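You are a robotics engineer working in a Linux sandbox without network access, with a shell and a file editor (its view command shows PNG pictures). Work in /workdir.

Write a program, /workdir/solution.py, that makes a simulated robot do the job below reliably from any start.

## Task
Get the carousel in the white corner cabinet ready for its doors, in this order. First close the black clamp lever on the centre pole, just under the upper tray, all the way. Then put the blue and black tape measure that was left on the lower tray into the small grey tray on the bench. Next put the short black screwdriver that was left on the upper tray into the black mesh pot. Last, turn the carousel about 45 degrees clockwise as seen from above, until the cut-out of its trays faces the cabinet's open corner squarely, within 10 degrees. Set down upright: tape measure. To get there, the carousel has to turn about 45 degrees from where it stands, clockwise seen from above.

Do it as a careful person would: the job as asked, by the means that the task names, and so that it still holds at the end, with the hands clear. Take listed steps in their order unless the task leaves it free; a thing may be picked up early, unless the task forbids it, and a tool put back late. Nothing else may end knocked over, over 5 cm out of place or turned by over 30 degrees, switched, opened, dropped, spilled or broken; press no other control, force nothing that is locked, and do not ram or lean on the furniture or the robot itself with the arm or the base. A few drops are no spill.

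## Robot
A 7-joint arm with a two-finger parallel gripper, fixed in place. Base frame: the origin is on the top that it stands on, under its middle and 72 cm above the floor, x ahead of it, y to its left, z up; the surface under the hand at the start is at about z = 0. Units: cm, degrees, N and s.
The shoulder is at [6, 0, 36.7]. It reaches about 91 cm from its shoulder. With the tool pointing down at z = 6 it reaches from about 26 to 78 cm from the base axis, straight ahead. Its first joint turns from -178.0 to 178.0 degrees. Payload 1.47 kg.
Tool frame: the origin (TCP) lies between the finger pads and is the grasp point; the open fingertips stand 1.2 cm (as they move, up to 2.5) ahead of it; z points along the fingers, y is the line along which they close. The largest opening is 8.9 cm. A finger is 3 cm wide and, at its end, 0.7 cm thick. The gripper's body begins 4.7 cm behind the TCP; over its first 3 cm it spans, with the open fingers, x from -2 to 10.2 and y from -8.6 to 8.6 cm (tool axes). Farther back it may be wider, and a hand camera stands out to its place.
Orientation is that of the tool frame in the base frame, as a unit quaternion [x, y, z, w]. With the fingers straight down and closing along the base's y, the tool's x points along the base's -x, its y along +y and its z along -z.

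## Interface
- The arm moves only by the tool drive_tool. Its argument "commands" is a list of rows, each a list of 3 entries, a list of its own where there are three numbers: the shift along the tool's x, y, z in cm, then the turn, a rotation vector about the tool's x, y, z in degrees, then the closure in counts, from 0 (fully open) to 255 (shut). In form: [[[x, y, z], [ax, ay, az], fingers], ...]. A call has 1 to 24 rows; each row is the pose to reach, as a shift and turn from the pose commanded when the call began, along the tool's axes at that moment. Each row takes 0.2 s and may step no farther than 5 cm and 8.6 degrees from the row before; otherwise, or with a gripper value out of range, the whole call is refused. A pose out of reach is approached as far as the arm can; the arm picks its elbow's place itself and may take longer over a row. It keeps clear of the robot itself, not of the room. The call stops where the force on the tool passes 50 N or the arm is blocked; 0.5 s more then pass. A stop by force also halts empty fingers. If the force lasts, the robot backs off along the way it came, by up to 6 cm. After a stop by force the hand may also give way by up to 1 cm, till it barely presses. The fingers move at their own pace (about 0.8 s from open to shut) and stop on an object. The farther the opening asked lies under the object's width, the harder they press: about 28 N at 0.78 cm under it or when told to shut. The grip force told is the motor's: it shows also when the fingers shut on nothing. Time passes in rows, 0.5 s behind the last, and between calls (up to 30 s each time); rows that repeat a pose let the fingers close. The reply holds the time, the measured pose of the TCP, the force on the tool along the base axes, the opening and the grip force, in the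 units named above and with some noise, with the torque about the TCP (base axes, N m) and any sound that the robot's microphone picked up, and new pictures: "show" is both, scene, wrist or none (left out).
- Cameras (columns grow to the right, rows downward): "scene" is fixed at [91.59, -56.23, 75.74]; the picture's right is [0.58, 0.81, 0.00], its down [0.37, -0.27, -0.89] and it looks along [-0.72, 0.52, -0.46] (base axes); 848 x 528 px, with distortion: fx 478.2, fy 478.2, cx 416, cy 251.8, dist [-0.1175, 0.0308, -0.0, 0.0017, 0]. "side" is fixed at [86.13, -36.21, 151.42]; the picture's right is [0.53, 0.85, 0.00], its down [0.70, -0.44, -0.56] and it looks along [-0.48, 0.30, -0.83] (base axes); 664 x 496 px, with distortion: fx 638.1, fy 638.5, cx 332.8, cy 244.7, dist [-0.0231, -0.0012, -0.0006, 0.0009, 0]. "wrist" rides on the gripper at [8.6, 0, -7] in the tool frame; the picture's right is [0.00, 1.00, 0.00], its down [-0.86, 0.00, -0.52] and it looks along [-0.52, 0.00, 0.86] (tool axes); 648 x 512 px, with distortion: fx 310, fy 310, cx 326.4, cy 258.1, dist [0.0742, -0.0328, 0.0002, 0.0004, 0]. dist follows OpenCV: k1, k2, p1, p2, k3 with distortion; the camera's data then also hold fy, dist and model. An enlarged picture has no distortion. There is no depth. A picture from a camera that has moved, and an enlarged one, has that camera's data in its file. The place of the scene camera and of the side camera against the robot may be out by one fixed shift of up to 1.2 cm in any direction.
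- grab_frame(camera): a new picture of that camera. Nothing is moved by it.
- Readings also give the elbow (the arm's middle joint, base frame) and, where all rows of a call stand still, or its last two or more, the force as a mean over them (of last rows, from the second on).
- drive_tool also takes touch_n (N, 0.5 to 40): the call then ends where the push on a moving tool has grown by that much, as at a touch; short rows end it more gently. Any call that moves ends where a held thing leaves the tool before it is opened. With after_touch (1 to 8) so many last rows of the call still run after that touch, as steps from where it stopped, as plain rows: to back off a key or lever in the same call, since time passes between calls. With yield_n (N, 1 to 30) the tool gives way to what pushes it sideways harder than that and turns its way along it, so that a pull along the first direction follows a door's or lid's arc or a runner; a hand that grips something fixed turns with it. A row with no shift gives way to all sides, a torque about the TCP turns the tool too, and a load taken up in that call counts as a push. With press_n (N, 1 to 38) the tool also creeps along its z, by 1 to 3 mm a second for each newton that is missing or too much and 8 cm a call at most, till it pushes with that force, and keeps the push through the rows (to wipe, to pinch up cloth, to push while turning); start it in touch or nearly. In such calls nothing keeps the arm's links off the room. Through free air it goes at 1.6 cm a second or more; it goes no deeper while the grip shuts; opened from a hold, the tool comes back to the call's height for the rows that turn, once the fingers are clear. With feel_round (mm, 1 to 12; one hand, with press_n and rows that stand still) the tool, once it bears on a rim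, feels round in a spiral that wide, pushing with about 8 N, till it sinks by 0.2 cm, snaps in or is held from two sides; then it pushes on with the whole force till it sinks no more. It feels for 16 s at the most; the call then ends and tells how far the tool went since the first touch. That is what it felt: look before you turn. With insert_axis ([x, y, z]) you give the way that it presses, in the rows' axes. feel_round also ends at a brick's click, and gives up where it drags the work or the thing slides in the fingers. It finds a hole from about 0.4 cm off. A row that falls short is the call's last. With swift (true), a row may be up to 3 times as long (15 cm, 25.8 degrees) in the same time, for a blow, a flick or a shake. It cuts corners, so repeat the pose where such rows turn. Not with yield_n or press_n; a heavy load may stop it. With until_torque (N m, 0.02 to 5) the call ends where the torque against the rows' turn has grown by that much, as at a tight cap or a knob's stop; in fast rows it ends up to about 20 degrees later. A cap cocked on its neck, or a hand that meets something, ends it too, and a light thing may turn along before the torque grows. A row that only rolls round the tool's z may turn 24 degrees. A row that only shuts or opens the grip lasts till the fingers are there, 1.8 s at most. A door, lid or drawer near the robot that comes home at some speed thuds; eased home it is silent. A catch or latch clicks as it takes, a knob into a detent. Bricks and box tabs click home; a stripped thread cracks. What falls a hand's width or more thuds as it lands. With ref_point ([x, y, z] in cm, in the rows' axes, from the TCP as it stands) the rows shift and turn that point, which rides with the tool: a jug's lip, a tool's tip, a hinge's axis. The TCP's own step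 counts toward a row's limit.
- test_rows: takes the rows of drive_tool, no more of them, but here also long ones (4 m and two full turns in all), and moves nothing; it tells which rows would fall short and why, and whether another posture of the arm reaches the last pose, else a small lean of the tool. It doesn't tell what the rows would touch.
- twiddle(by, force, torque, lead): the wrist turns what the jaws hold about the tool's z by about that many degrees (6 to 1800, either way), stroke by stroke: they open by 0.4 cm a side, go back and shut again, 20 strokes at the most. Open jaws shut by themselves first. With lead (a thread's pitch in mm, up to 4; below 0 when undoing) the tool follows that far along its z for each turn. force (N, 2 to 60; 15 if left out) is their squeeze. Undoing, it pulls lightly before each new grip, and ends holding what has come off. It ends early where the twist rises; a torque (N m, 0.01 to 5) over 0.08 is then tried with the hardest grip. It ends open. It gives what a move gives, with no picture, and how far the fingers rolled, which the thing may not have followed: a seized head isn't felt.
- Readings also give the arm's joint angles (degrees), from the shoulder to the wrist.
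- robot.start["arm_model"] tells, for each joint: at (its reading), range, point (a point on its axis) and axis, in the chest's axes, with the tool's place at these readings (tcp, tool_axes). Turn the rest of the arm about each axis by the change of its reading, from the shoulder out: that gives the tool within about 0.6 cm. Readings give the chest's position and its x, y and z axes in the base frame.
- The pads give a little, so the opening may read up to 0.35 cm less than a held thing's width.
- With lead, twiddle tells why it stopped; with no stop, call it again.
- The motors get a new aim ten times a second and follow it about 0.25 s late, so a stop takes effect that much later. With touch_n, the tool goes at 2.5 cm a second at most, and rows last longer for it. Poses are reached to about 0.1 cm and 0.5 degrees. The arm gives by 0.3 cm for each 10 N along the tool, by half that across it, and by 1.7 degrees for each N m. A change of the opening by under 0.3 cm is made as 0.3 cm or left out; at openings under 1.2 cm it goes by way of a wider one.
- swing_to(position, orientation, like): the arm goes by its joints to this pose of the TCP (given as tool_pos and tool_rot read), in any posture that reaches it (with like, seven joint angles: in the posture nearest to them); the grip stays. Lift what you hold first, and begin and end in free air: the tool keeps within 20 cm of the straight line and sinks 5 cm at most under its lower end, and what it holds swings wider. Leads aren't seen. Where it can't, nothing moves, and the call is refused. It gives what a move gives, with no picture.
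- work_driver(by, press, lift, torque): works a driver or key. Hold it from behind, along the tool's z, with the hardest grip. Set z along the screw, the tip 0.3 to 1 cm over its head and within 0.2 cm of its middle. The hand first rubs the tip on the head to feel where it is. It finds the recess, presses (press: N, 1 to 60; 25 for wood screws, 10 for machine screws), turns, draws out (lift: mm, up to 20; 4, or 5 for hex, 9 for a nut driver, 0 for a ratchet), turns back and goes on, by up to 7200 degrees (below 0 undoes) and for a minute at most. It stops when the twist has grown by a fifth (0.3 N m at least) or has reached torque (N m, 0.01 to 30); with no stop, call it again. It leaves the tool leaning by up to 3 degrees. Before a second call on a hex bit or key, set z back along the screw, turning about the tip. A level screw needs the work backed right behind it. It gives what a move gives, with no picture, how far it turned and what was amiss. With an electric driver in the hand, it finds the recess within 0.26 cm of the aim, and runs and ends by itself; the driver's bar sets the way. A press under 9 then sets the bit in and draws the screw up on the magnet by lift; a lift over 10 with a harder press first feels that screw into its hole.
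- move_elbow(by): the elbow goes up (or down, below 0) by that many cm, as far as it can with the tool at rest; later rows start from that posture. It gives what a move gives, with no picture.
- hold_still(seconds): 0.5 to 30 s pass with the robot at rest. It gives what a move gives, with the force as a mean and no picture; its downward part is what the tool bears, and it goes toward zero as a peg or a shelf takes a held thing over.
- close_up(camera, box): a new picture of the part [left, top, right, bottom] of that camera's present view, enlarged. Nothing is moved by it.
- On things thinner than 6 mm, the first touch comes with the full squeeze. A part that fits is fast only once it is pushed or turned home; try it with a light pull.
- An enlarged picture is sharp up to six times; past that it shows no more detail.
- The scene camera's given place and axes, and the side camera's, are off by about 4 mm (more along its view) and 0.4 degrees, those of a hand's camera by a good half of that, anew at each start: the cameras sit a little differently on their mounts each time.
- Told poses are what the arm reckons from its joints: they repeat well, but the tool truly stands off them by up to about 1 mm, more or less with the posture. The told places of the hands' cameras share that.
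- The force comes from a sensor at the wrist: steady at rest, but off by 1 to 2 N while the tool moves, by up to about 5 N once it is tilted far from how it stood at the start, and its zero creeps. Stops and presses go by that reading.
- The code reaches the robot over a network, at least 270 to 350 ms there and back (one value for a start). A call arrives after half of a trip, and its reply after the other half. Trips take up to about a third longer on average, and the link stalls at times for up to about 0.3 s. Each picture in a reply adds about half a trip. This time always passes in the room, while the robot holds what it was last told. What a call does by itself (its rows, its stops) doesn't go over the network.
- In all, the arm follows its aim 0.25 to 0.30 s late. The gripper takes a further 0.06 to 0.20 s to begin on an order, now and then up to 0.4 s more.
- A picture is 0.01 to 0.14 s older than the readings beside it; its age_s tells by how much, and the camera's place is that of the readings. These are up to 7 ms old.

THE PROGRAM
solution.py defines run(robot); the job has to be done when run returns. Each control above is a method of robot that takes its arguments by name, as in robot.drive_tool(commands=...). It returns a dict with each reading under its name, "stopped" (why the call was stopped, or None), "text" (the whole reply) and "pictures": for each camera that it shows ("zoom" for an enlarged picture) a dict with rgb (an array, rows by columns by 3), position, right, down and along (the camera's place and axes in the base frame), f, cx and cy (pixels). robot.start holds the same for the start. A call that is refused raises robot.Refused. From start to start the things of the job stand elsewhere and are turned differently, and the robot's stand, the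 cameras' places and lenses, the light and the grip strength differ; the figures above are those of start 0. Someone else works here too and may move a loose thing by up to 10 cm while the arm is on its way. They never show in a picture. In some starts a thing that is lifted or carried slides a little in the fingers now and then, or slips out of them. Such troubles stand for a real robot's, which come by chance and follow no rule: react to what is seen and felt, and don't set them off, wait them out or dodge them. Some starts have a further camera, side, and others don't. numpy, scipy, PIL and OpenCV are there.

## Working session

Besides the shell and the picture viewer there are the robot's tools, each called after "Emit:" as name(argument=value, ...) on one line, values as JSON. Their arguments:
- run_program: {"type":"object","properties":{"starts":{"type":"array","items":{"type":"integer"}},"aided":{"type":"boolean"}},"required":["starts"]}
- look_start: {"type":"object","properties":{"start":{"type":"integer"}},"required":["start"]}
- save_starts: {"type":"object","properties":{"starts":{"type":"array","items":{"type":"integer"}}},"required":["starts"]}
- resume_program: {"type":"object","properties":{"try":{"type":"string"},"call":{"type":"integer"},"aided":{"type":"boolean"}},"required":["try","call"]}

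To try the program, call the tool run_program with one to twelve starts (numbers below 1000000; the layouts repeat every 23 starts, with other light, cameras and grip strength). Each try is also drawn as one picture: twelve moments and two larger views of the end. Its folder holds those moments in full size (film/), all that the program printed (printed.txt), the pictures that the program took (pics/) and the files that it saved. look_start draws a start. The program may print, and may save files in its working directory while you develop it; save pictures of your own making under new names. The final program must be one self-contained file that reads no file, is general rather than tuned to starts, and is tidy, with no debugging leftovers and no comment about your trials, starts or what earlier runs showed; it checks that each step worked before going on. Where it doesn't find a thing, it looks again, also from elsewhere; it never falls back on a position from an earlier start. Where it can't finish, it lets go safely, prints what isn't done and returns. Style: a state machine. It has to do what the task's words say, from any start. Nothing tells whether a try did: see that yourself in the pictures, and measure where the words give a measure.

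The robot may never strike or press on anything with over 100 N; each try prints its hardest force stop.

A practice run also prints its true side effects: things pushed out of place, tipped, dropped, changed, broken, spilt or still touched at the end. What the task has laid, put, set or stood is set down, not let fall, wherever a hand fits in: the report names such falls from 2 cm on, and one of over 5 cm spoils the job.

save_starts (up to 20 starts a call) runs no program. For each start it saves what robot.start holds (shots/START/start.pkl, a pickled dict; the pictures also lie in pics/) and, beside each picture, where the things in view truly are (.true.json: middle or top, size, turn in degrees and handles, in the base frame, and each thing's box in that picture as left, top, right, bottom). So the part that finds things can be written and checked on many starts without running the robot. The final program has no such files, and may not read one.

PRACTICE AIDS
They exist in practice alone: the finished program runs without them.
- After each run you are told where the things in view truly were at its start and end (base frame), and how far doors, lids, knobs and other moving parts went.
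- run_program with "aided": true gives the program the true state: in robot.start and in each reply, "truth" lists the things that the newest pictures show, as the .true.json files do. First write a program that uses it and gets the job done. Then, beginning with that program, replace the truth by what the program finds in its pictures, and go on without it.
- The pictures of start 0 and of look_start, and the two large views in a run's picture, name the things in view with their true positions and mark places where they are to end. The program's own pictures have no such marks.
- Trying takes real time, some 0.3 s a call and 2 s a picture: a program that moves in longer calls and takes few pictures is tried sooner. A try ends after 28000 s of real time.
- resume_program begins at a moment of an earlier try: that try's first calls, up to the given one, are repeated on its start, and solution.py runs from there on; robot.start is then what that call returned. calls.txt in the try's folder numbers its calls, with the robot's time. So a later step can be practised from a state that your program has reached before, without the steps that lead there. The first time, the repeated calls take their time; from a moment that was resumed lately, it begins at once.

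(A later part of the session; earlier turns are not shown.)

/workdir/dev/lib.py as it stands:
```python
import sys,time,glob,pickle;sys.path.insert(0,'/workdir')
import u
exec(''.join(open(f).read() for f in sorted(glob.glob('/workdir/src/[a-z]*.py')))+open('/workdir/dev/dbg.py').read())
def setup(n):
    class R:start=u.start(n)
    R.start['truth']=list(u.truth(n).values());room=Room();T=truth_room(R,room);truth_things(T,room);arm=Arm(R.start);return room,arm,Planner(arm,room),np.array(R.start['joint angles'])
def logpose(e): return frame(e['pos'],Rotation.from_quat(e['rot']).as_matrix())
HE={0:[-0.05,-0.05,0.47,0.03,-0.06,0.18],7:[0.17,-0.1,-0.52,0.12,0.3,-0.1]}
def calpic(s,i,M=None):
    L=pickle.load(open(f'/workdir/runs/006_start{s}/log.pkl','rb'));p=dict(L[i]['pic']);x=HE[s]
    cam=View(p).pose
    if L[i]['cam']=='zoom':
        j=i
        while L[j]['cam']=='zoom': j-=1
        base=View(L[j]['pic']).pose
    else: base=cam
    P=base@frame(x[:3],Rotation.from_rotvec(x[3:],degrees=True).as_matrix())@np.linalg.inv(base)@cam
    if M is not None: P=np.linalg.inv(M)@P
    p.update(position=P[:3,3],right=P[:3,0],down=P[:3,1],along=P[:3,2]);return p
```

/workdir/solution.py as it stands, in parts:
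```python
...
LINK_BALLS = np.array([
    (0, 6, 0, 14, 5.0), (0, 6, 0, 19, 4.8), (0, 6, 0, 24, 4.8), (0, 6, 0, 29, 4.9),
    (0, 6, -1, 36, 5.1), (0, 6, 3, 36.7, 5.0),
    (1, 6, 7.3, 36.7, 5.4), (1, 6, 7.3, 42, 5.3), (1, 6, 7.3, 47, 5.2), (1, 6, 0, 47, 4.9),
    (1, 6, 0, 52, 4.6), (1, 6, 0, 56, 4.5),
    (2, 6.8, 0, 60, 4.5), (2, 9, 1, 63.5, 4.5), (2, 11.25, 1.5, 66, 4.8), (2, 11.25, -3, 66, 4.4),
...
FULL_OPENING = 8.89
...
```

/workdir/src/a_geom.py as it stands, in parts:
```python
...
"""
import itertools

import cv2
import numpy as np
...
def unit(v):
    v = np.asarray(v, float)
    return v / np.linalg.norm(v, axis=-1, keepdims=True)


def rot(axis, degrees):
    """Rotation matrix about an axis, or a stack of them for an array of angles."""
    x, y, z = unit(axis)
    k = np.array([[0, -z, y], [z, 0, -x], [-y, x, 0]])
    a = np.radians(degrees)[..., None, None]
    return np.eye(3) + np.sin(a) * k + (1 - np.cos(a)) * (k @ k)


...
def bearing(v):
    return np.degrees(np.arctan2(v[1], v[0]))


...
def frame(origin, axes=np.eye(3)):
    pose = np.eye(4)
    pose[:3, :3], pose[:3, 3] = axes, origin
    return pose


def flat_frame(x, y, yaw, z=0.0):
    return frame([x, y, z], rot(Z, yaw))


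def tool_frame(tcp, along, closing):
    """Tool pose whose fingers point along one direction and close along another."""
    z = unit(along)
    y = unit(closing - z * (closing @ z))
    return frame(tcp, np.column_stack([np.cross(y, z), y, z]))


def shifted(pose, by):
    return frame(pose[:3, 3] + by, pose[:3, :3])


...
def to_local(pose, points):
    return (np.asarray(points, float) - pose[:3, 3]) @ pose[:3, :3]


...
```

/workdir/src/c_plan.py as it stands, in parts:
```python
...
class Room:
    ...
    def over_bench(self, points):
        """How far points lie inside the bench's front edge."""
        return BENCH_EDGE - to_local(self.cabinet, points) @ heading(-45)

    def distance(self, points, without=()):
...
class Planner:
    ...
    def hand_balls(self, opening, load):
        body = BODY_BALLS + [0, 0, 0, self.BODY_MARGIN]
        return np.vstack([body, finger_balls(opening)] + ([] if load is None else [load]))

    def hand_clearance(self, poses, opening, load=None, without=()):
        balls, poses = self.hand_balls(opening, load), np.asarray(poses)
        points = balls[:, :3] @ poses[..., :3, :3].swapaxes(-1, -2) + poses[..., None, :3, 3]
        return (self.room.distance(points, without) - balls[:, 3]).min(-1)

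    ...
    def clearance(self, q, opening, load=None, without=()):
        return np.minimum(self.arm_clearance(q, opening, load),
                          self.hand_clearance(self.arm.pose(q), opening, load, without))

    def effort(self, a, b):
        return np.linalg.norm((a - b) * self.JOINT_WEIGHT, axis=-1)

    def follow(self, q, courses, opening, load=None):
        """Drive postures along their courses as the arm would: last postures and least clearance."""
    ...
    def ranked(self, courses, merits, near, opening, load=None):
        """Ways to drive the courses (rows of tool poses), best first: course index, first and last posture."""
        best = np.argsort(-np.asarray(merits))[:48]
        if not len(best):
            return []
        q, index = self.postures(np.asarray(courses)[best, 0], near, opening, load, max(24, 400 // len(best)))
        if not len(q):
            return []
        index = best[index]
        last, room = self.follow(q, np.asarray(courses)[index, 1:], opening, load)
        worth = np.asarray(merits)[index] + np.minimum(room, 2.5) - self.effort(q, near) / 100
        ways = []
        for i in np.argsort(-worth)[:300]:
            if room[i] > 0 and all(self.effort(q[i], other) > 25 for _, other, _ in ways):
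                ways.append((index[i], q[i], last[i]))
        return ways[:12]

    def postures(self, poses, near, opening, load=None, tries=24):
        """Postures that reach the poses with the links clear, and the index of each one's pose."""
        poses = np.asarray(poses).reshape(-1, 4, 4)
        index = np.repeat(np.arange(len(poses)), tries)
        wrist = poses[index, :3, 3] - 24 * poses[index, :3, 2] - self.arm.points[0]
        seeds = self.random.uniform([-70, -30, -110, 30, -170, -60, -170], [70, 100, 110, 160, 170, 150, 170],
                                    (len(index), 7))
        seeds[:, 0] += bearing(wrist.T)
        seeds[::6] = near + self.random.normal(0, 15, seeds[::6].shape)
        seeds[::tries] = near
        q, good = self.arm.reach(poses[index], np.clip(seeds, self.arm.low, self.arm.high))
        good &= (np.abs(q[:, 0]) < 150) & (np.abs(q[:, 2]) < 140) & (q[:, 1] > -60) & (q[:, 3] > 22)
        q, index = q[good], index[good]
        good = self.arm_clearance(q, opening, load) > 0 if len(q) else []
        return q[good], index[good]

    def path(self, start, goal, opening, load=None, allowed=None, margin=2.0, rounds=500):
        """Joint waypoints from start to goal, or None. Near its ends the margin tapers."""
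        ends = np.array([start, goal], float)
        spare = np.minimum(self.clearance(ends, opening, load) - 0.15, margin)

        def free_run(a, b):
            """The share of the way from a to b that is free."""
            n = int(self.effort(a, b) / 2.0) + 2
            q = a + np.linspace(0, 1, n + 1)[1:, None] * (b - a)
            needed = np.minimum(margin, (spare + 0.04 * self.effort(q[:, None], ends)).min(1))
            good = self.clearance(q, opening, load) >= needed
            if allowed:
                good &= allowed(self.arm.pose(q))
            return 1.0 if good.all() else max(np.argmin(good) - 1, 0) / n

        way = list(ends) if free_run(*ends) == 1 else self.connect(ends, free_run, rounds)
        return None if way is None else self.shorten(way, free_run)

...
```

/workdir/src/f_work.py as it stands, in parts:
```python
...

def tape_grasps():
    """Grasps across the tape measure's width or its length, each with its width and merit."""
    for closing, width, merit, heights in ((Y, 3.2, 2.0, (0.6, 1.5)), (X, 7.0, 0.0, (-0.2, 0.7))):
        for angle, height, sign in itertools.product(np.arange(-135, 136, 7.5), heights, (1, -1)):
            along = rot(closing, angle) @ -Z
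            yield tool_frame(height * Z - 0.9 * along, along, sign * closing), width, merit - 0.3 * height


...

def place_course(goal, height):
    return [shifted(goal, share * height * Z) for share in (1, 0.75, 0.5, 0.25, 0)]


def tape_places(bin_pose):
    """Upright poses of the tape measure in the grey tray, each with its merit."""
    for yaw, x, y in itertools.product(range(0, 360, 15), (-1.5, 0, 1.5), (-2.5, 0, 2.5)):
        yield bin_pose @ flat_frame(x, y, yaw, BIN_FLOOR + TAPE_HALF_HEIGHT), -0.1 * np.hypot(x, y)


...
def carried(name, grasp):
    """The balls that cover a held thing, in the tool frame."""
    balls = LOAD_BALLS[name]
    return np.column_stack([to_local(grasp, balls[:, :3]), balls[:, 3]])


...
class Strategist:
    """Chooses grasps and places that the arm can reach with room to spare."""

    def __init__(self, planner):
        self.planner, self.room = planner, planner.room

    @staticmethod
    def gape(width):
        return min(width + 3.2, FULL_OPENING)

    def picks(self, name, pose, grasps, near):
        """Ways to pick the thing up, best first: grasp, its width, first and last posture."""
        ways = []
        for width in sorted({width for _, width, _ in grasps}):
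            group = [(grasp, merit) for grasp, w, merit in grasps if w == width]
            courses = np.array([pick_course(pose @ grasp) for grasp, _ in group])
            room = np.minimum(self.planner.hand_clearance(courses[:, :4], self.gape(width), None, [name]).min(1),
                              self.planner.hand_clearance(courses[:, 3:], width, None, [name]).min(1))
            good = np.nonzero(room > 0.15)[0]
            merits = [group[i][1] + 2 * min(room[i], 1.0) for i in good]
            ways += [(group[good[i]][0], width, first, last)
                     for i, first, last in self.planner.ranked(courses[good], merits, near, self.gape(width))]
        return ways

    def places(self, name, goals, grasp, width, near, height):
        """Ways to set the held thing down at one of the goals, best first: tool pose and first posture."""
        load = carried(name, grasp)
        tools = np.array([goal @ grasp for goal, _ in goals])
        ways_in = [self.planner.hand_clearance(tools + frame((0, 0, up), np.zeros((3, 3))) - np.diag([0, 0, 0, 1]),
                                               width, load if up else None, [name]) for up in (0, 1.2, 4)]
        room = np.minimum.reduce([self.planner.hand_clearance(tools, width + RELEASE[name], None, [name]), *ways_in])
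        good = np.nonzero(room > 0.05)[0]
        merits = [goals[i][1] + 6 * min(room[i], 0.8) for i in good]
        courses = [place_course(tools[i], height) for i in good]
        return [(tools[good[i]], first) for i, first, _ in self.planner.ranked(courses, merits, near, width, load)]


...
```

```bash
cd /workdir; python3 - <<'E'
s=open('src/f_work.py').read()
a=s.index('def tape_grasps');b=s.index('def place_course')
s=s[:a]+'''Grasp = namedtuple("Grasp", "tool width merit twist flat", defaults=(0, False))


def tape_grasps():
    """Grasps across the tape measure's width, which also turn it into line, or across its length."""
    kinds = ((Y, 3.2, 2.0, (0.6, 1.5), (0, -12, 12, -24, 24)), (X, 7.0, 0.0, (-0.2, 0.7), (0,)))
    for closing, width, merit, heights, twists in kinds:
        for angle, height, sign, twist, flat in itertools.product(
                np.arange(-135, 136, 7.5), heights, (1, -1), twists, (False, True)):
            along = rot(closing, angle) @ -Z
            yield Grasp(tool_frame(height * Z - 0.9 * along, along, sign * closing), width,
                        merit - 0.3 * height - 0.1 * abs(twist) - 0.1 * flat, twist, flat)


def driver_grasps(leans):
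    """Grasps on the handle of the lying screwdriver, the hand leaning back over the handle's end."""
    for lean, sign in itertools.product(leans, (1, -1)):
        along = rot(Y, -lean) @ -Z
        sin, cos = np.abs(along[[0, 2]])
        tcp = (-3.1 - 0.8 * along[0]) * X + (2.4 * cos + 1.5 * sin + 0.45 - DRIVER_RADIUS) * Z
        yield Grasp(tool_frame(tcp, along, sign * Y), 2 * DRIVER_RADIUS, -abs(lean - leans[0]) / 20)


def pick_course(pose, grasp):
    """Tool poses from where the hand takes its last look, through the grasp, to just off the ground."""
    tool = frame(pose[:3, 3], rot(Z, grasp.twist) @ pose[:3, :3]) @ grasp.tool
    back = -tool[:3, 2] * [1, 1, 0.3 if grasp.flat else 1]
    return [shifted(tool, by * back) for by in (8, 5, 2.5, 0)] + [shifted(tool, 1.5 * Z)]


'''+s[b:]
a=s.index('    @staticmethod\n    def gape');b=s.index('    def places(')
s=s[:a]+'''    @staticmethod
    def gape(grasp):
        return min(grasp.width + 3.0 + abs(grasp.twist) / 12, FULL_OPENING)

    def picks(self, name, grasps, near):
        """Ways to pick the thing up, best first: the grasp, the first and the last posture."""
        pose = self.room.things[name]
        grasps = [g for g in grasps if (pose @ g.tool)[2, 2] < -0.15]
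        courses = np.array([pick_course(pose, g) for g in grasps])
        gapes, room = np.array([self.gape(g) for g in grasps]), np.zeros(len(grasps))
        for gape, width in {(self.gape(g), g.width) for g in grasps}:
            some = gapes == gape
            room[some] = np.minimum(self.planner.hand_clearance(courses[some, :4], gape).min(1),
                                    self.planner.hand_clearance(courses[some, 3], width, None, [name]))
        good = np.nonzero(room > 0.15)[0]
        merits = [grasps[i].merit + 2 * min(room[i], 0.8) for i in good]
        return [(grasps[good[i]], first, last)
                for i, first, last in self.planner.ranked(courses[good], merits, near, FULL_OPENING)]

'''+s[b:]
s=s.replace('''    def places(self, name, goals, grasp, width, near, height):''','''    def places(self, name, goals, grasp, near, height):''')
s=s.replace('''        load = carried(name, grasp)
        tools = np.array([goal @ grasp for goal, _ in goals])
        ways_in = [self.planner.hand_clearance(tools + frame((0, 0, up), np.zeros((3, 3))) - np.diag([0, 0, 0, 1]),
                                               width, load if up else None, [name]) for up in (0, 1.2, 4)]
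''','''        load, width = carried(name, grasp.tool), grasp.width
        tools = np.array([goal @ grasp.tool for goal, _ in goals])
        ways_in = [self.planner.hand_clearance(frame(up * Z) @ tools, width, load, [name]) for up in (1.0, 4.0)]
''')
open('src/f_work.py','w').write(s)
s=open('src/a_geom.py').read()
s=s.replace("import itertools\n","import itertools\nfrom collections import namedtuple\n")
open('src/a_geom.py','w').write(s)
s=open('src/c_plan.py').read()
a=s.index('        best = np.argsort(-np.asarray(merits))[:48]');b=s.index('    def postures(')
s=s[:a]+'''        order, ways = np.argsort(-np.asarray(merits)), []
        for batch in np.split(order, range(32, len(order), 32))[:8] if len(order) else []:
            q, index = self.postures(np.asarray(courses)[batch, 0], near, opening, load, max(20, 400 // len(batch)))
            if len(q):
                last, room = self.follow(q, np.asarray(courses)[batch[index], 1:], opening, load)
                worth = np.asarray(merits)[batch[index]] + np.minimum(room, 2.5) - self.effort(q, near) / 100
                ways += [way[1:] for way in zip(room, worth, batch[index], q, last) if way[0] > 0]
            if len({way[1] for way in ways}) >= 8:
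                break
        distinct = []
        for _, i, first, last in sorted(ways, key=lambda way: -way[0]):
            if len(distinct) < 12 and all(i != j or self.effort(first, q) > 40 for j, q, _ in distinct):
                distinct.append((i, first, last))
        return distinct

'''+s[b:]
open('src/c_plan.py','w').write(s)
E
cat > dev/g3.py <<'E'
from lib import *
rng=np.random.default_rng(1)
def desc(room,G):
    d=room.cabinet[:3,:3].T@-G[:3,2];return 'az%4d t%2d c%+d'%(bearing(d),np.degrees(np.arccos(d[2])),np.sign(G[2,0]))
if __name__=='__main__':
  for n in range(23):
    room,arm,pl,q0=setup(n);room.lever_opening=0;S=Strategist(pl)
    for k in range(2):
        t0=time.time()
        P=room.things['tape']=room.things['tape']@flat_frame(0,0,45*k)
        ways=S.picks('tape',list(tape_grasps()),q0);o='NO PLACE';t1=time.time()
        for j,(g,a,b) in enumerate(ways):
            pl_=S.places('tape',list(tape_places(room.things['bin'])),g,b,8)
            if pl_:
                o='#%d w%.0f tw%d flat%d %s r%.1f q%s'%(j,g.width,g.twist,g.flat,desc(room,pick_course(P,g)[3]),pl.clearance(b,g.width,None,['tape'])[0],a.round());t2=time.time()
                load=carried('tape',g.tool);keep=room.things.pop('tape')
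                w=pl.path(b,pl_[0][1],g.width,load,None,2.0,300);room.things['tape']=keep
                o+=' path %s %.1fs'%(None if w is None else (len(w),int(sum(pl.effort(x,y) for x,y in zip(w,w[1:])))),time.time()-t2);break
        print(n,to_local(room.cabinet,P[:3,3])[:2],len(ways),o,'%.1f %.1f'%(t1-t0,time.time()-t0))
E
cd dev; python3 g3.py
```

```text
0 [33.8 -0.4] 12 #0 w3 tw0 flat0 az  37 t52 c+1 r2.5 q[  60.    2.  -30.  149.   64.   62. -147.] path (5, 124) 1.1s 0.7 2.0
0 [33.8 -0.4] 11 #0 w7 tw0 flat0 az  -7 t37 c-1 r2.5 q[ 110.  -50.  -84.  170. -104.   18. -141.] path (5, 159) 1.1s 1.2 2.6
1 [33.5 -1.1] 12 #0 w3 tw0 flat0 az  28 t52 c+1 r2.3 q[  33.    1.  -19.  150.   59.   64. -149.] path (4, 109) 1.1s 0.6 1.9
1 [33.5 -1.1] 12 #0 w3 tw-12 flat0 az  61 t45 c+1 r2.3 q[ -50.   53.   78.  130.  -14.   63. -108.] path (5, 150) 0.9s 1.1 2.2
2 [15.2 -3.2] 9 #0 w3 tw0 flat1 az  12 t59 c+1 r3.1 q[ -28.   76.   64.  133. -150.    2.   54.] path (7, 211) 0.8s 0.5 1.5
2 [15.2 -3.2] 6 #0 w3 tw-12 flat0 az  44 t52 c+1 r2.6 q[-25.  72.  75. 128. -29.  34. -73.] path (7, 155) 1.1s 1.1 2.4
3 [ 31.5 -13.3] 1 #0 w3 tw-24 flat1 az 140 t67 c+1 r1.3 q[  38.  101.   92.   53.  -45.  131. -119.] path None 1.7s 1.3 3.1
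3 [ 31.5 -13.3] 12 #0 w3 tw0 flat0 az  29 t52 c+1 r1.9 q[ 45.  17. -13. 166. -84. -57.  -3.] path None 1.5s 0.9 2.6
4 [ 23.9 -11.1] 12 #0 w3 tw0 flat1 az  78 t59 c+1 r1.1 q[  -1.   58.   59.  115.    7.   58. -119.] path None 1.5s 1.1 2.8
4 [ 23.9 -11.1] 11 #0 w3 tw0 flat0 az 124 t59 c+1 r2.2 q[  37.   97.   96.   49.  -46.  123. -112.] path None 1.7s 0.8 2.7
5 [ 29.5 -15. ] 12 #0 w3 tw0 flat0 az  29 t52 c+1 r1.9 q[  6.  19.  18. 164. -95. -47.  -1.] path None 1.4s 1.1 2.7
5 [ 29.5 -15. ] 12 #0 w3 tw0 flat0 az  74 t67 c+1 r2.4 q[ -22.   55.   63.  132.    9.   59. -126.] path (4, 146) 0.7s 0.6 1.4
6 [23.4 -3.7] 2 #0 w7 tw0 flat0 az  47 t52 c+1 r2.1 q[-30.  63.  74. 139. -17.  30. -85.] path None 1.5s 1.1 2.7
6 [23.4 -3.7] 12 #0 w3 tw0 flat0 az   2 t59 c+1 r2.9 q[ -45.   82.   67.  155. -157.   21.   56.] path (6, 157) 1.2s 0.6 2.0
7 [15.7  1.4] 5 #0 w3 tw0 flat1 az -10 t52 c+1 r1.4 q[ -45.   85.   71.  147. -141.   31.   48.] path None 1.5s 0.5 2.3
7 [15.7  1.4] 0 NO PLACE 0.4 0.4
8 [ 20.7 -11.2] 12 #0 w3 tw0 flat1 az  36 t52 c+1 r2.3 q[   4.   47.   41.  135. -106.  -24.   16.] path None 1.6s 0.7 2.5
8 [ 20.7 -11.2] 9 #0 w3 tw-12 flat1 az  69 t52 c+1 r2.3 q[-14.  86.  76. 121. -41.  52. -77.] path None 1.5s 1.0 2.8
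9 [26.1 -3.1] 12 #0 w3 tw0 flat0 az   0 t52 c+1 r2.8 q[ 25.  16.  20. 172. -40. -54. -11.] path (5, 110) 0.4s 0.6 1.2
9 [26.1 -3.1] 12 #0 w3 tw0 flat0 az  45 t52 c+1 r2.5 q[-40.  68.  79. 143. -27.  34. -77.] path (6, 180) 1.1s 0.9 2.2
10 [21.6 -5.2] 12 #0 w7 tw0 flat1 az  13 t52 c+1 r2.9 q[-10.  38.  29. 152. -82. -35. -11.] path None 1.6s 1.1 2.9
10 [21.6 -5.2] 5 #0 w3 tw24 flat0 az  -7 t59 c+1 r2.8 q[ -71.   94.   56.  164. -148.   27.   28.] path (8, 208) 1.0s 1.1 2.3
11 [32.6 -7.4] 5 #0 w3 tw0 flat1 az 135 t59 c+1 r1.4 q[  19.   86.   76.   71.  -38.  120. -128.] path None 1.7s 1.2 3.1
11 [32.6 -7.4] 10 #0 w3 tw0 flat0 az   0 t45 c-1 r2.7 q[ 104.  -46.  -94.  172. -133.    2. -131.] path (4, 102) 0.3s 1.0 1.5
12 [13.  -7.1] 3 #0 w3 tw12 flat1 az  99 t52 c+1 r1.9 q[  36.   97.   97.   44.  -49.  106. -103.] path None 1.8s 1.2 3.2
12 [13.  -7.1] 4 #1 w7 tw0 flat0 az  42 t52 c+1 r0.3 q[-10.  65.  70. 131. -22.  16. -71.] path (7, 336) 1.6s 1.1 2.9
13 [31. -7.] 12 #0 w3 tw-12 flat0 az  66 t52 c+1 r3.1 q[-28.  66.  77. 137. -20.  45. -90.] path None 1.7s 1.0 3.0
13 [31. -7.] 5 #0 w3 tw12 flat0 az 135 t59 c+1 r1.6 q[  40.   84.   72.   51.  -29.  122. -127.] path None 1.5s 1.3 2.9
14 [26.09 -6.72] 12 #0 w3 tw-12 flat0 az  59 t59 c+1 r0.7 q[ 120.  -38. -118.  135.   33.   48. -132.] path (5, 145) 0.6s 1.2 2.0
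14 [26.09 -6.72] 12 #0 w7 tw0 flat0 az  26 t52 c+1 r2.7 q[  95.  -54.  -92.  167.   28.   -7. -106.] path (7, 160) 0.5s 1.1 1.8
15 [29.4  2.4] 12 #0 w3 tw0 flat1 az -18 t45 c+1 r1.7 q[ 85.  22. -30. 173. -21. -59.   8.] path (7, 162) 1.3s 0.5 2.0
15 [29.4  2.4] 12 #0 w3 tw0 flat0 az  26 t45 c+1 r2.1 q[  16.   24.   10.  131. -117.  -47.   35.] path None 1.6s 0.9 2.8
16 [ 17.  -12.2] 11 #1 w3 tw0 flat0 az  25 t59 c+1 r2.5 q[ -26.   63.   59.  135. -146.  -15.   47.] path (6, 137) 0.7s 0.8 1.7
16 [ 17.  -12.2] 8 #0 w3 tw0 flat1 az  70 t52 c+1 r2.2 q[-19.  85.  77. 116. -37.  62. -85.] path (7, 186) 1.3s 0.8 2.2
17 [ 19.6 -10. ] 12 #0 w3 tw0 flat0 az   0 t59 c+1 r4.2 q[ -60.   87.   62.  163. -150.   23.   39.] path (6, 183) 1.6s 1.0 2.9
17 [ 19.6 -10. ] 12 #1 w3 tw0 flat1 az  44 t52 c+1 r2.3 q[-43.  86.  73. 140. -53.  40. -64.] path None 1.9s 0.7 2.9
18 [28.43 -3.11] 10 #0 w7 tw0 flat0 az  48 t52 c+1 r2.2 q[  86.  -52. -101.  146.   -1.   39. -104.] path (3, 299) 0.9s 1.4 2.4
18 [28.43 -3.11] 12 #0 w3 tw0 flat0 az   2 t45 c+1 r1.6 q[-12.   5.  -8. 171. -71. -44.   5.] path (5, 163) 1.3s 0.9 2.5
19 [31.3 -0.8] 12 #0 w3 tw0 flat0 az  23 t45 c+1 r2.2 q[  50.   21.  -26.  145. -100.  -55.   20.] path (4, 116) 0.7s 0.7 1.7
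19 [31.3 -0.8] 7 #0 w3 tw-12 flat0 az  56 t45 c+1 r2.7 q[139. -55. -98. 137. -14.  48. -93.] path None 1.7s 1.2 3.1
20 [11.9 -4. ] 4 #0 w3 tw-24 flat1 az  36 t52 c+1 r2.3 q[-16.  88.  72. 125. -70.  26. -37.] path None 1.7s 1.3 3.2
20 [11.9 -4. ] 5 #0 w7 tw0 flat1 az  14 t52 c+1 r2.6 q[ -13.   80.   67.  129. -128.   16.   37.] path None 1.7s 1.2 3.0
21 [ 20.2 -10.4] 12 #0 w3 tw0 flat0 az  29 t59 c+1 r2.3 q[ 133.  -58. -101.  160.   20.    9. -114.] path (6, 160) 0.5s 0.7 1.4
21 [ 20.2 -10.4] 10 #0 w3 tw-12 flat1 az  62 t52 c+1 r2.3 q[-34.  96.  80. 125. -51.  63. -74.] path (5, 161) 1.1s 1.2 2.5
22 [ 26.5 -15.4] 9 #0 w3 tw-12 flat1 az  89 t52 c+1 r2.2 q[ -7.  76.  74. 119. -28.  62. -95.] path None 1.7s 0.7 2.7
22 [ 26.5 -15.4] 8 #0 w7 tw0 flat0 az  55 t59 c+1 r2.8 q[ -28.   56.   76.  151.   13.   25. -112.] path (6, 170) 1.0s 1.3 2.5
```

```bash
cd /workdir; python3 - <<'E'
s=open('src/c_plan.py').read()
a=s.index('    def hand_clearance(');b=s.index('    def effort(')
s=s[:a]+'''    def hand_gaps(self, poses, opening, load=None, without=()):
        balls, poses = self.hand_balls(opening, load), np.asarray(poses)
        points = balls[:, :3] @ poses[..., :3, :3].swapaxes(-1, -2) + poses[..., None, :3, 3]
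        return self.room.distance(points, without) - balls[:, 3]

    def arm_gaps(self, links, opening, load=None):
        """Room left round the links, and between the robot's own parts."""
        own = links[self.link]
        points = (np.einsum("knij,kj->kni", own[..., :3, :3], LINK_BALLS[:, 1:4]) + own[..., :3, 3]).swapaxes(0, 1)
        radius, moving, inner = LINK_BALLS[:, 4], self.link > 0, self.link <= 3
        gaps = [self.room.distance(points[:, moving]) - radius[moving] - self.ARM_MARGIN]
        i, j = self.folding
        gaps.append(np.linalg.norm(points[:, i] - points[:, j], axis=-1) - radius[i] - radius[j] - 1.0)
        tool = links[6] @ self.arm.tool
        balls = self.hand_balls(opening, load)
        balls = balls[(balls[:, 3] > 0.7) & (balls[:, 2] > -12)]
        local = (points[:, inner] - tool[:, None, :3, 3]) @ tool[:, :3, :3]
        square = (local ** 2).sum(-1)[..., None] + (balls[:, :3] ** 2).sum(-1) - 2 * local @ balls[:, :3].T
        gaps.append((np.sqrt(np.maximum(square, 0)) - balls[:, 3]).min(-1) - radius[inner] - 1.5)
        return np.hstack(gaps)

    def gaps(self, q, opening, load=None):
        """All the gaps of a posture. A load also has to stay over the bench."""
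        links = self.arm.links(q)
        tool = links[6] @ self.arm.tool
        gaps = [self.arm_gaps(links, opening, load), self.hand_gaps(tool, opening, load)]
        if load is not None:
            gaps.append(self.room.over_bench(tool[:, None, :3, 3]) - 2)
        return np.hstack(gaps)

    def hand_clearance(self, poses, opening, load=None, without=()):
        return self.hand_gaps(poses, opening, load, without).min(-1)

    def arm_clearance(self, q, opening, load=None):
        return self.arm_gaps(self.arm.links(q), opening, load).min(1)

'''+s[b:]
a=s.index('    def path(')
s=s[:a]+'''
class PathSearch:
    """Looks for joint waypoints between two postures: first any free way, then a roomy one."""

    LEAST, COMFORT, SPACING = 0.5, 3.0, 4.0

    def __init__(self, planner, start, goal, opening, load):
        self.effort, self.random, self.arm = planner.effort, planner.random, planner.arm
        self.weight = planner.JOINT_WEIGHT
        self.gaps = lambda q: planner.gaps(q, opening, load)
        self.ends = np.array([start, goal], float)
        self.spare = self.gaps(self.ends).min(1) - 0.1

    def slack(self, q, margin):
        """Clearance beyond a margin that tapers towards tight ends."""
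        needed = np.minimum(margin, (self.spare + 0.04 * self.effort(q[:, None], self.ends)).min(1))
        return self.gaps(q).min(1) - needed

    def line(self, a, b):
        return np.linspace(a, b, int(self.effort(a, b) / 1.2) + 3)[1:]

    def is_free(self, a, b, margin):
        line = self.line(a, b)
        return self.slack(line[::4], margin).min() >= 0 and self.slack(line, margin).min() >= 0

    def find(self, rounds):
        if self.is_free(*self.ends, self.COMFORT - 0.5):
            return list(self.ends)
        way = self.connect(rounds)
        if way is None:
            return None
        way = self.straighten(way, np.full(len(way), self.LEAST))
        band = self.relax(way)
        if all(self.is_free(a, b, self.LEAST - 0.2) for a, b in zip(band, band[1:])):
            return self.straighten(band, np.minimum(self.gaps(band).min(1), self.COMFORT) - 0.35)
        return way

    def crawl(self, q, target, steps):
        """Go towards a target, sliding along what is in the way. Returns the postures passed."""
        passed = []
        for _ in range(steps):
            line = self.line(q, target)[:40]
            free = np.append(self.slack(line, self.LEAST) >= 0, False).argmin()
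            if free > 2 or free == len(line):
                q = line[free - 1]
            else:
                towards = unit((target - q) * self.weight)
                moves = 3.0 * unit(towards + self.random.normal(0, 0.8, (40, 7))) / self.weight
                tries = np.clip(q + moves, self.arm.low, self.arm.high)
                slack = self.slack(tries, self.LEAST)
                gain = self.effort(q, target) - self.effort(tries, target)
                gain = np.where(slack >= 0, gain + 2 * np.minimum(slack, 0.8), -9)
                if gain.max() < 0.8:
                    break
                q = tries[gain.argmax()]
            passed.append(q)
            if self.effort(q, target) < 1e-6:
                break
        return passed

    def connect(self, rounds):
        """Grow a random tree from each end until the two meet."""
        nodes, parents = [[self.ends[0]], [self.ends[1]]], [[None], [None]]

        def grow(side, target, steps):
            i = int(np.argmin(self.effort(np.array(nodes[side]), target)))
            for q in self.crawl(nodes[side][i], target, steps):
                nodes[side].append(q)
                parents[side].append(i)
                i = len(nodes[side]) - 1
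            return i

        def branch(side, i):
            while i is not None:
                yield nodes[side][i]
                i = parents[side][i]

        for k in range(rounds):
            side, tips = k % 2, [0, 0]
            middle = self.ends[0] + self.random.uniform() * (self.ends[1] - self.ends[0])
            target = middle + self.random.normal(0, self.random.uniform(10, 30 + k), 7)
            tips[side] = grow(side, np.clip(target, self.arm.low, self.arm.high), 10)
            tips[1 - side] = grow(1 - side, nodes[side][tips[side]], 25)
            if self.effort(nodes[0][tips[0]], nodes[1][tips[1]]) < 1e-6:
                return list(branch(0, tips[0]))[::-1] + list(branch(1, tips[1]))[1:]
        return None

    def straighten(self, way, margins):
        """Leave out the waypoints that are not needed to keep the margins."""
        short, i = [way[0]], 0
        while i < len(way) - 1:
            for j in range(len(way) - 1, i, -1):
                line = self.line(way[i], way[j])
                needed = np.interp(np.linspace(i, j, len(line) + 1)[1:], np.arange(len(way)), margins)
                if j == i + 1 or all(self.slack(line[::n], needed[::n]).min() >= 0 for n in (6, 1)):
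                    break
            short.append(way[j])
            i = j
        return short

    def relax(self, way):
        """Treat the way as an elastic band that obstacles push away."""
        band, probes = np.array(way), np.vstack([np.zeros(7), 0.3 * np.diag(1 / self.weight)])
        for _ in range(30):
            along = np.append(0, np.cumsum(self.effort(band[1:], band[:-1])))
            even = np.linspace(0, along[-1], int(along[-1] / self.SPACING) + 3)
            band = np.column_stack([np.interp(even, along, joint) for joint in band.T])
            band[1:-1] += 0.3 * (band[2:] + band[:-2] - 2 * band[1:-1])
            tight = 1 + np.nonzero(self.gaps(band[1:-1]).min(1) < self.COMFORT)[0]
            if len(tight):
                gaps = self.gaps((band[tight, None] + probes).reshape(-1, 7)).reshape(len(tight), 8, -1)
                room = -0.3 * np.log(np.exp(-gaps / 0.3).sum(-1))
                slope = (room[:, 1:] - room[:, :1]) / 0.3
                tangent = unit((band[tight + 1] - band[tight - 1]) * self.weight)
                slope -= tangent * (slope * tangent).sum(1, keepdims=True)
                push = np.clip(0.2 * (self.COMFORT - gaps[:, 0].min(1)), 0, 0.4)[:, None]
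                step = slope * push / ((slope ** 2).sum(1, keepdims=True) + 0.03) / self.weight
                band[tight] = np.clip(band[tight] + step, self.arm.low, self.arm.high)
        return band


'''
open('src/c_plan.py','w').write(s)
s=open('dev/g3.py').read()
s=s.replace("w=pl.path(b,pl_[0][1],g.width,load,None,2.0,300);room.things['tape']=keep","ps=PathSearch(pl,b,pl_[0][1],g.width,load);w=ps.find(40);prof=None if w is None else ps.gaps(np.vstack([ps.line(x,y) for x,y in zip(w,w[1:])])).min(1);room.things['tape']=keep;o+=' prof %s'%(None if w is None else [round(float(p.min()),1) for p in np.array_split(prof,6)])")
s=s.replace("pl.clearance(b,g.width,None,['tape'])[0]","pl.arm_clearance(b,g.width)[0]").replace(" q%s'","%.0s'")
open('dev/g3.py','w').write(s)
E
cd dev; python3 g3.py
```

```text
0 [33.8 -0.4] 12 #0 w3 tw0 flat0 az  37 t52 c+1 r2.5 prof [0.8, 3.5, 3.1, 3.7, 3.5, 3.4] path (5, 117) 0.7s 0.6 1.5
0 [33.8 -0.4] 10 #0 w7 tw0 flat0 az  -7 t37 c+1 r2.9 prof [0.6, 2.1, 2.5, 2.5, 3.5, 3.3] path (8, 93) 0.8s 1.0 2.0
1 [33.5 -1.1] 12 #0 w3 tw0 flat0 az  28 t52 c+1 r2.3 prof [0.7, 3.8, 5.6, 6.2, 6.7, 4.3] path (5, 118) 0.7s 0.5 1.5
1 [33.5 -1.1] 12 #0 w3 tw-12 flat0 az  61 t45 c+1 r3.9 prof [1.2, 1.0, 1.6, 1.8, 2.6, 2.5] path (9, 96) 1.2s 1.1 2.5
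2 [15.2 -3.2] 9 #0 w3 tw0 flat1 az  12 t59 c+1 r3.1 prof [1.5, 1.9, 2.5, 2.5, 2.9, 3.7] path (8, 144) 1.3s 0.5 2.1
2 [15.2 -3.2] 5 #0 w3 tw-12 flat0 az  44 t52 c+1 r2.6 prof [1.6, 0.8, 1.2, 2.1, 1.7, 2.8] path (14, 156) 2.9s 1.0 4.1
3 [ 31.5 -13.3] 1 #0 w3 tw-24 flat1 az 140 t67 c+1 r1.3 prof [1.5, 1.2, 1.0, 2.4, 2.6, 2.9] path (9, 211) 2.9s 1.1 4.2
3 [ 31.5 -13.3] 12 #0 w3 tw0 flat0 az  29 t45 c+1 r2.3 prof [1.5, 1.0, 1.7, 1.8, 2.6, 2.6] path (9, 115) 1.6s 0.8 2.6
4 [ 23.9 -11.1] 12 #0 w3 tw0 flat1 az  78 t59 c+1 r1.1 prof [1.2, 2.3, 2.0, 2.7, 3.0, 2.6] path (9, 144) 1.2s 1.0 2.3
4 [ 23.9 -11.1] 11 #0 w7 tw0 flat1 az  33 t52 c+1 r3.1 prof [1.4, 1.5, 1.4, 2.4, 3.2, 4.6] path (10, 167) 2.1s 0.9 3.1
5 [ 29.5 -15. ] 12 #0 w3 tw0 flat0 az  29 t52 c+1 r3.5 prof [1.5, 1.6, 1.9, 2.9, 6.1, 4.3] path (7, 122) 1.1s 1.0 2.4
5 [ 29.5 -15. ] 12 #0 w3 tw0 flat1 az  74 t67 c+1 r3.2 prof [1.7, 2.2, 2.9, 6.9, 11.0, 3.9] path (5, 128) 0.8s 0.5 1.4
6 [23.4 -3.7] 2 #0 w7 tw0 flat0 az  47 t52 c+1 r3.5 prof [1.6, 1.7, 2.5, 2.1, 3.2, 3.0] path (9, 198) 2.5s 1.1 3.8
6 [23.4 -3.7] 12 #0 w3 tw0 flat0 az   2 t52 c+1 r2.3 prof [1.5, 0.9, 1.3, 1.3, 1.6, 2.4] path (19, 168) 3.6s 0.8 4.6
7 [15.7  1.4] 5 #0 w3 tw0 flat1 az -10 t52 c+1 r1.4 prof [1.1, 0.6, 0.4, 0.6, 0.5, 0.8] path (13, 216) 2.9s 0.6 3.7
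7 [15.7  1.4] 0 NO PLACE 0.4 0.4
8 [ 20.7 -11.2] 12 #0 w3 tw0 flat1 az  36 t52 c+1 r2.3 prof [1.1, -0.3, 0.9, 0.6, 1.4, 1.0] path (8, 197) 2.4s 0.7 3.3
8 [ 20.7 -11.2] 4 #0 w3 tw-12 flat1 az  69 t52 c+1 r2.4 prof [1.5, 1.7, 1.6, 1.4, 2.1, 2.6] path (14, 183) 4.9s 1.1 6.2
9 [26.1 -3.1] 12 #0 w3 tw0 flat0 az   0 t52 c+1 r2.8 prof [1.6, 1.6, 2.7, 2.0, 1.9, 2.5] path (11, 86) 1.0s 0.6 1.8
9 [26.1 -3.1] 12 #0 w3 tw0 flat0 az  45 t52 c+1 r3.3 prof [1.5, 1.9, 1.5, 2.4, 2.3, 2.8] path (11, 139) 2.0s 0.6 2.8
10 [21.6 -5.2] 12 #0 w7 tw0 flat1 az  13 t52 c+1 r2.9 prof [0.4, 0.4, 0.5, 0.6, 3.2, 3.2] path (11, 212) 3.0s 1.0 4.1
10 [21.6 -5.2] 5 #0 w3 tw24 flat1 az  -7 t52 c+1 r2.4 prof [1.6, 2.0, 1.9, 2.3, 1.9, 2.2] path (10, 131) 1.4s 1.1 2.7
11 [32.6 -7.4] 5 #0 w3 tw0 flat1 az 135 t59 c+1 r1.4 prof [1.4, 2.4, 1.9, 2.2, 1.9, 2.6] path (14, 175) 2.6s 1.2 3.9
11 [32.6 -7.4] 12 #0 w3 tw0 flat0 az   0 t45 c-1 r4.9 prof [1.6, 2.1, 2.4, 2.4, 5.1, 3.6] path (6, 125) 1.2s 0.7 2.1
12 [13.  -7.1] 3 #0 w3 tw12 flat1 az  99 t52 c+1 r1.9 prof [1.5, 2.6, 2.4, 1.9, 2.3, 2.3] path (14, 199) 3.6s 1.1 4.9
12 [13.  -7.1] 4 #0 w7 tw0 flat0 az  42 t59 c+1 r0.7 prof [1.0, 1.8, 2.2, 1.9, 3.5, 3.0] path (11, 186) 2.6s 1.0 3.7
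13 [31. -7.] 12 #0 w3 tw-12 flat0 az  66 t52 c+1 r3.1 prof [1.5, 1.8, 2.6, 2.4, 2.7, 2.6] path (8, 144) 2.0s 0.9 3.2
13 [31. -7.] 3 #0 w7 tw0 flat0 az  32 t45 c+1 r1.4 prof [0.7, 0.6, 0.7, 1.6, 1.7, 4.7] path (5, 151) 1.4s 1.1 2.6
14 [26.09 -6.72] 12 #0 w3 tw-12 flat0 az  59 t59 c+1 r0.7 prof [0.8, 2.0, 3.4, 2.8, 2.9, 3.1] path (4, 135) 0.8s 1.1 2.1
14 [26.09 -6.72] 12 #0 w7 tw0 flat0 az  26 t52 c+1 r2.7 prof [1.5, 2.6, 2.1, 3.1, 2.3, 2.6] path (8, 159) 2.6s 1.1 3.9
15 [29.4  2.4] 12 #0 w3 tw0 flat1 az -18 t45 c+1 r1.7 prof [0.2, 0.9, 1.7, 2.4, 1.7, 2.1] path (5, 116) 0.5s 0.5 1.3
15 [29.4  2.4] 12 #0 w3 tw0 flat0 az  26 t45 c+1 r3.0 prof [0.1, 0.7, 0.5, 0.6, 1.0, 1.6] path (10, 177) 1.5s 0.8 2.5
16 [ 17.  -12.2] 11 #1 w3 tw0 flat0 az  25 t59 c+1 r2.5 prof [1.7, 1.8, 2.4, 2.0, 2.0, 2.5] path (11, 125) 1.6s 0.6 2.5
16 [ 17.  -12.2] 9 #0 w3 tw0 flat1 az  70 t52 c+1 r2.3 prof [1.5, 2.4, 2.0, 4.9, 8.7, 3.4] path (8, 157) 1.6s 0.6 2.5
17 [ 19.6 -10. ] 12 #0 w3 tw0 flat0 az   0 t59 c+1 r4.3 prof [1.5, 1.1, 1.1, 0.7, 0.7, 0.7] path (7, 141) 1.5s 0.9 2.6
17 [ 19.6 -10. ] 10 #0 w3 tw0 flat1 az  44 t52 c+1 r2.3 prof [0.6, 0.7, 0.5, 0.6, 0.6, 0.8] path (14, 219) 5.0s 0.7 6.0
18 [28.43 -3.11] 10 #0 w7 tw0 flat0 az  48 t52 c+1 r3.1 prof [1.6, 2.1, 5.4, 6.6, 9.5, 4.0] path (7, 292) 2.0s 1.2 3.4
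18 [28.43 -3.11] 12 #0 w3 tw0 flat0 az   2 t45 c+1 r1.6 prof [1.6, 1.3, 2.3, 1.6, 2.3, 2.4] path (11, 100) 1.4s 0.8 2.4
19 [31.3 -0.8] 12 #0 w3 tw0 flat0 az  23 t45 c+1 r3.2 prof [0.7, 0.3, 1.6, 1.0, 1.0, 3.4] path (8, 111) 0.6s 0.6 1.4
19 [31.3 -0.8] 5 #0 w3 tw-12 flat0 az  56 t45 c+1 r3.2 prof [1.7, 1.8, 3.1, 3.3, 10.7, 4.1] path (7, 126) 1.2s 1.2 2.6
20 [11.9 -4. ] 4 #0 w3 tw-24 flat1 az  36 t52 c+1 r2.3 prof [0.6, 0.5, 0.7, 0.5, 0.7, 0.8] path (12, 292) 8.4s 1.1 9.7
20 [11.9 -4. ] 5 #0 w7 tw0 flat1 az  14 t52 c+1 r3.1 prof None path None 4.7s 1.0 5.9
21 [ 20.2 -10.4] 12 #0 w3 tw0 flat0 az  29 t59 c+1 r2.3 prof [1.6, 2.5, 2.3, 2.8, 2.4, 3.1] path (8, 127) 1.1s 0.7 1.9
21 [ 20.2 -10.4] 8 #0 w3 tw0 flat1 az  74 t52 c+1 r2.3 prof [1.4, 2.1, 2.2, 2.3, 2.6, 2.4] path (9, 125) 1.8s 1.2 3.2
22 [ 26.5 -15.4] 9 #0 w3 tw-12 flat1 az  89 t52 c+1 r2.2 prof [1.5, 2.3, 2.2, 2.8, 2.9, 4.0] path (10, 144) 2.7s 0.7 3.6
22 [ 26.5 -15.4] 10 #1 w7 tw0 flat1 az  55 t59 c+1 r4.1 prof [1.5, 2.4, 3.7, 2.8, 2.5, 2.9] path (6, 159) 1.4s 1.1 2.7
```

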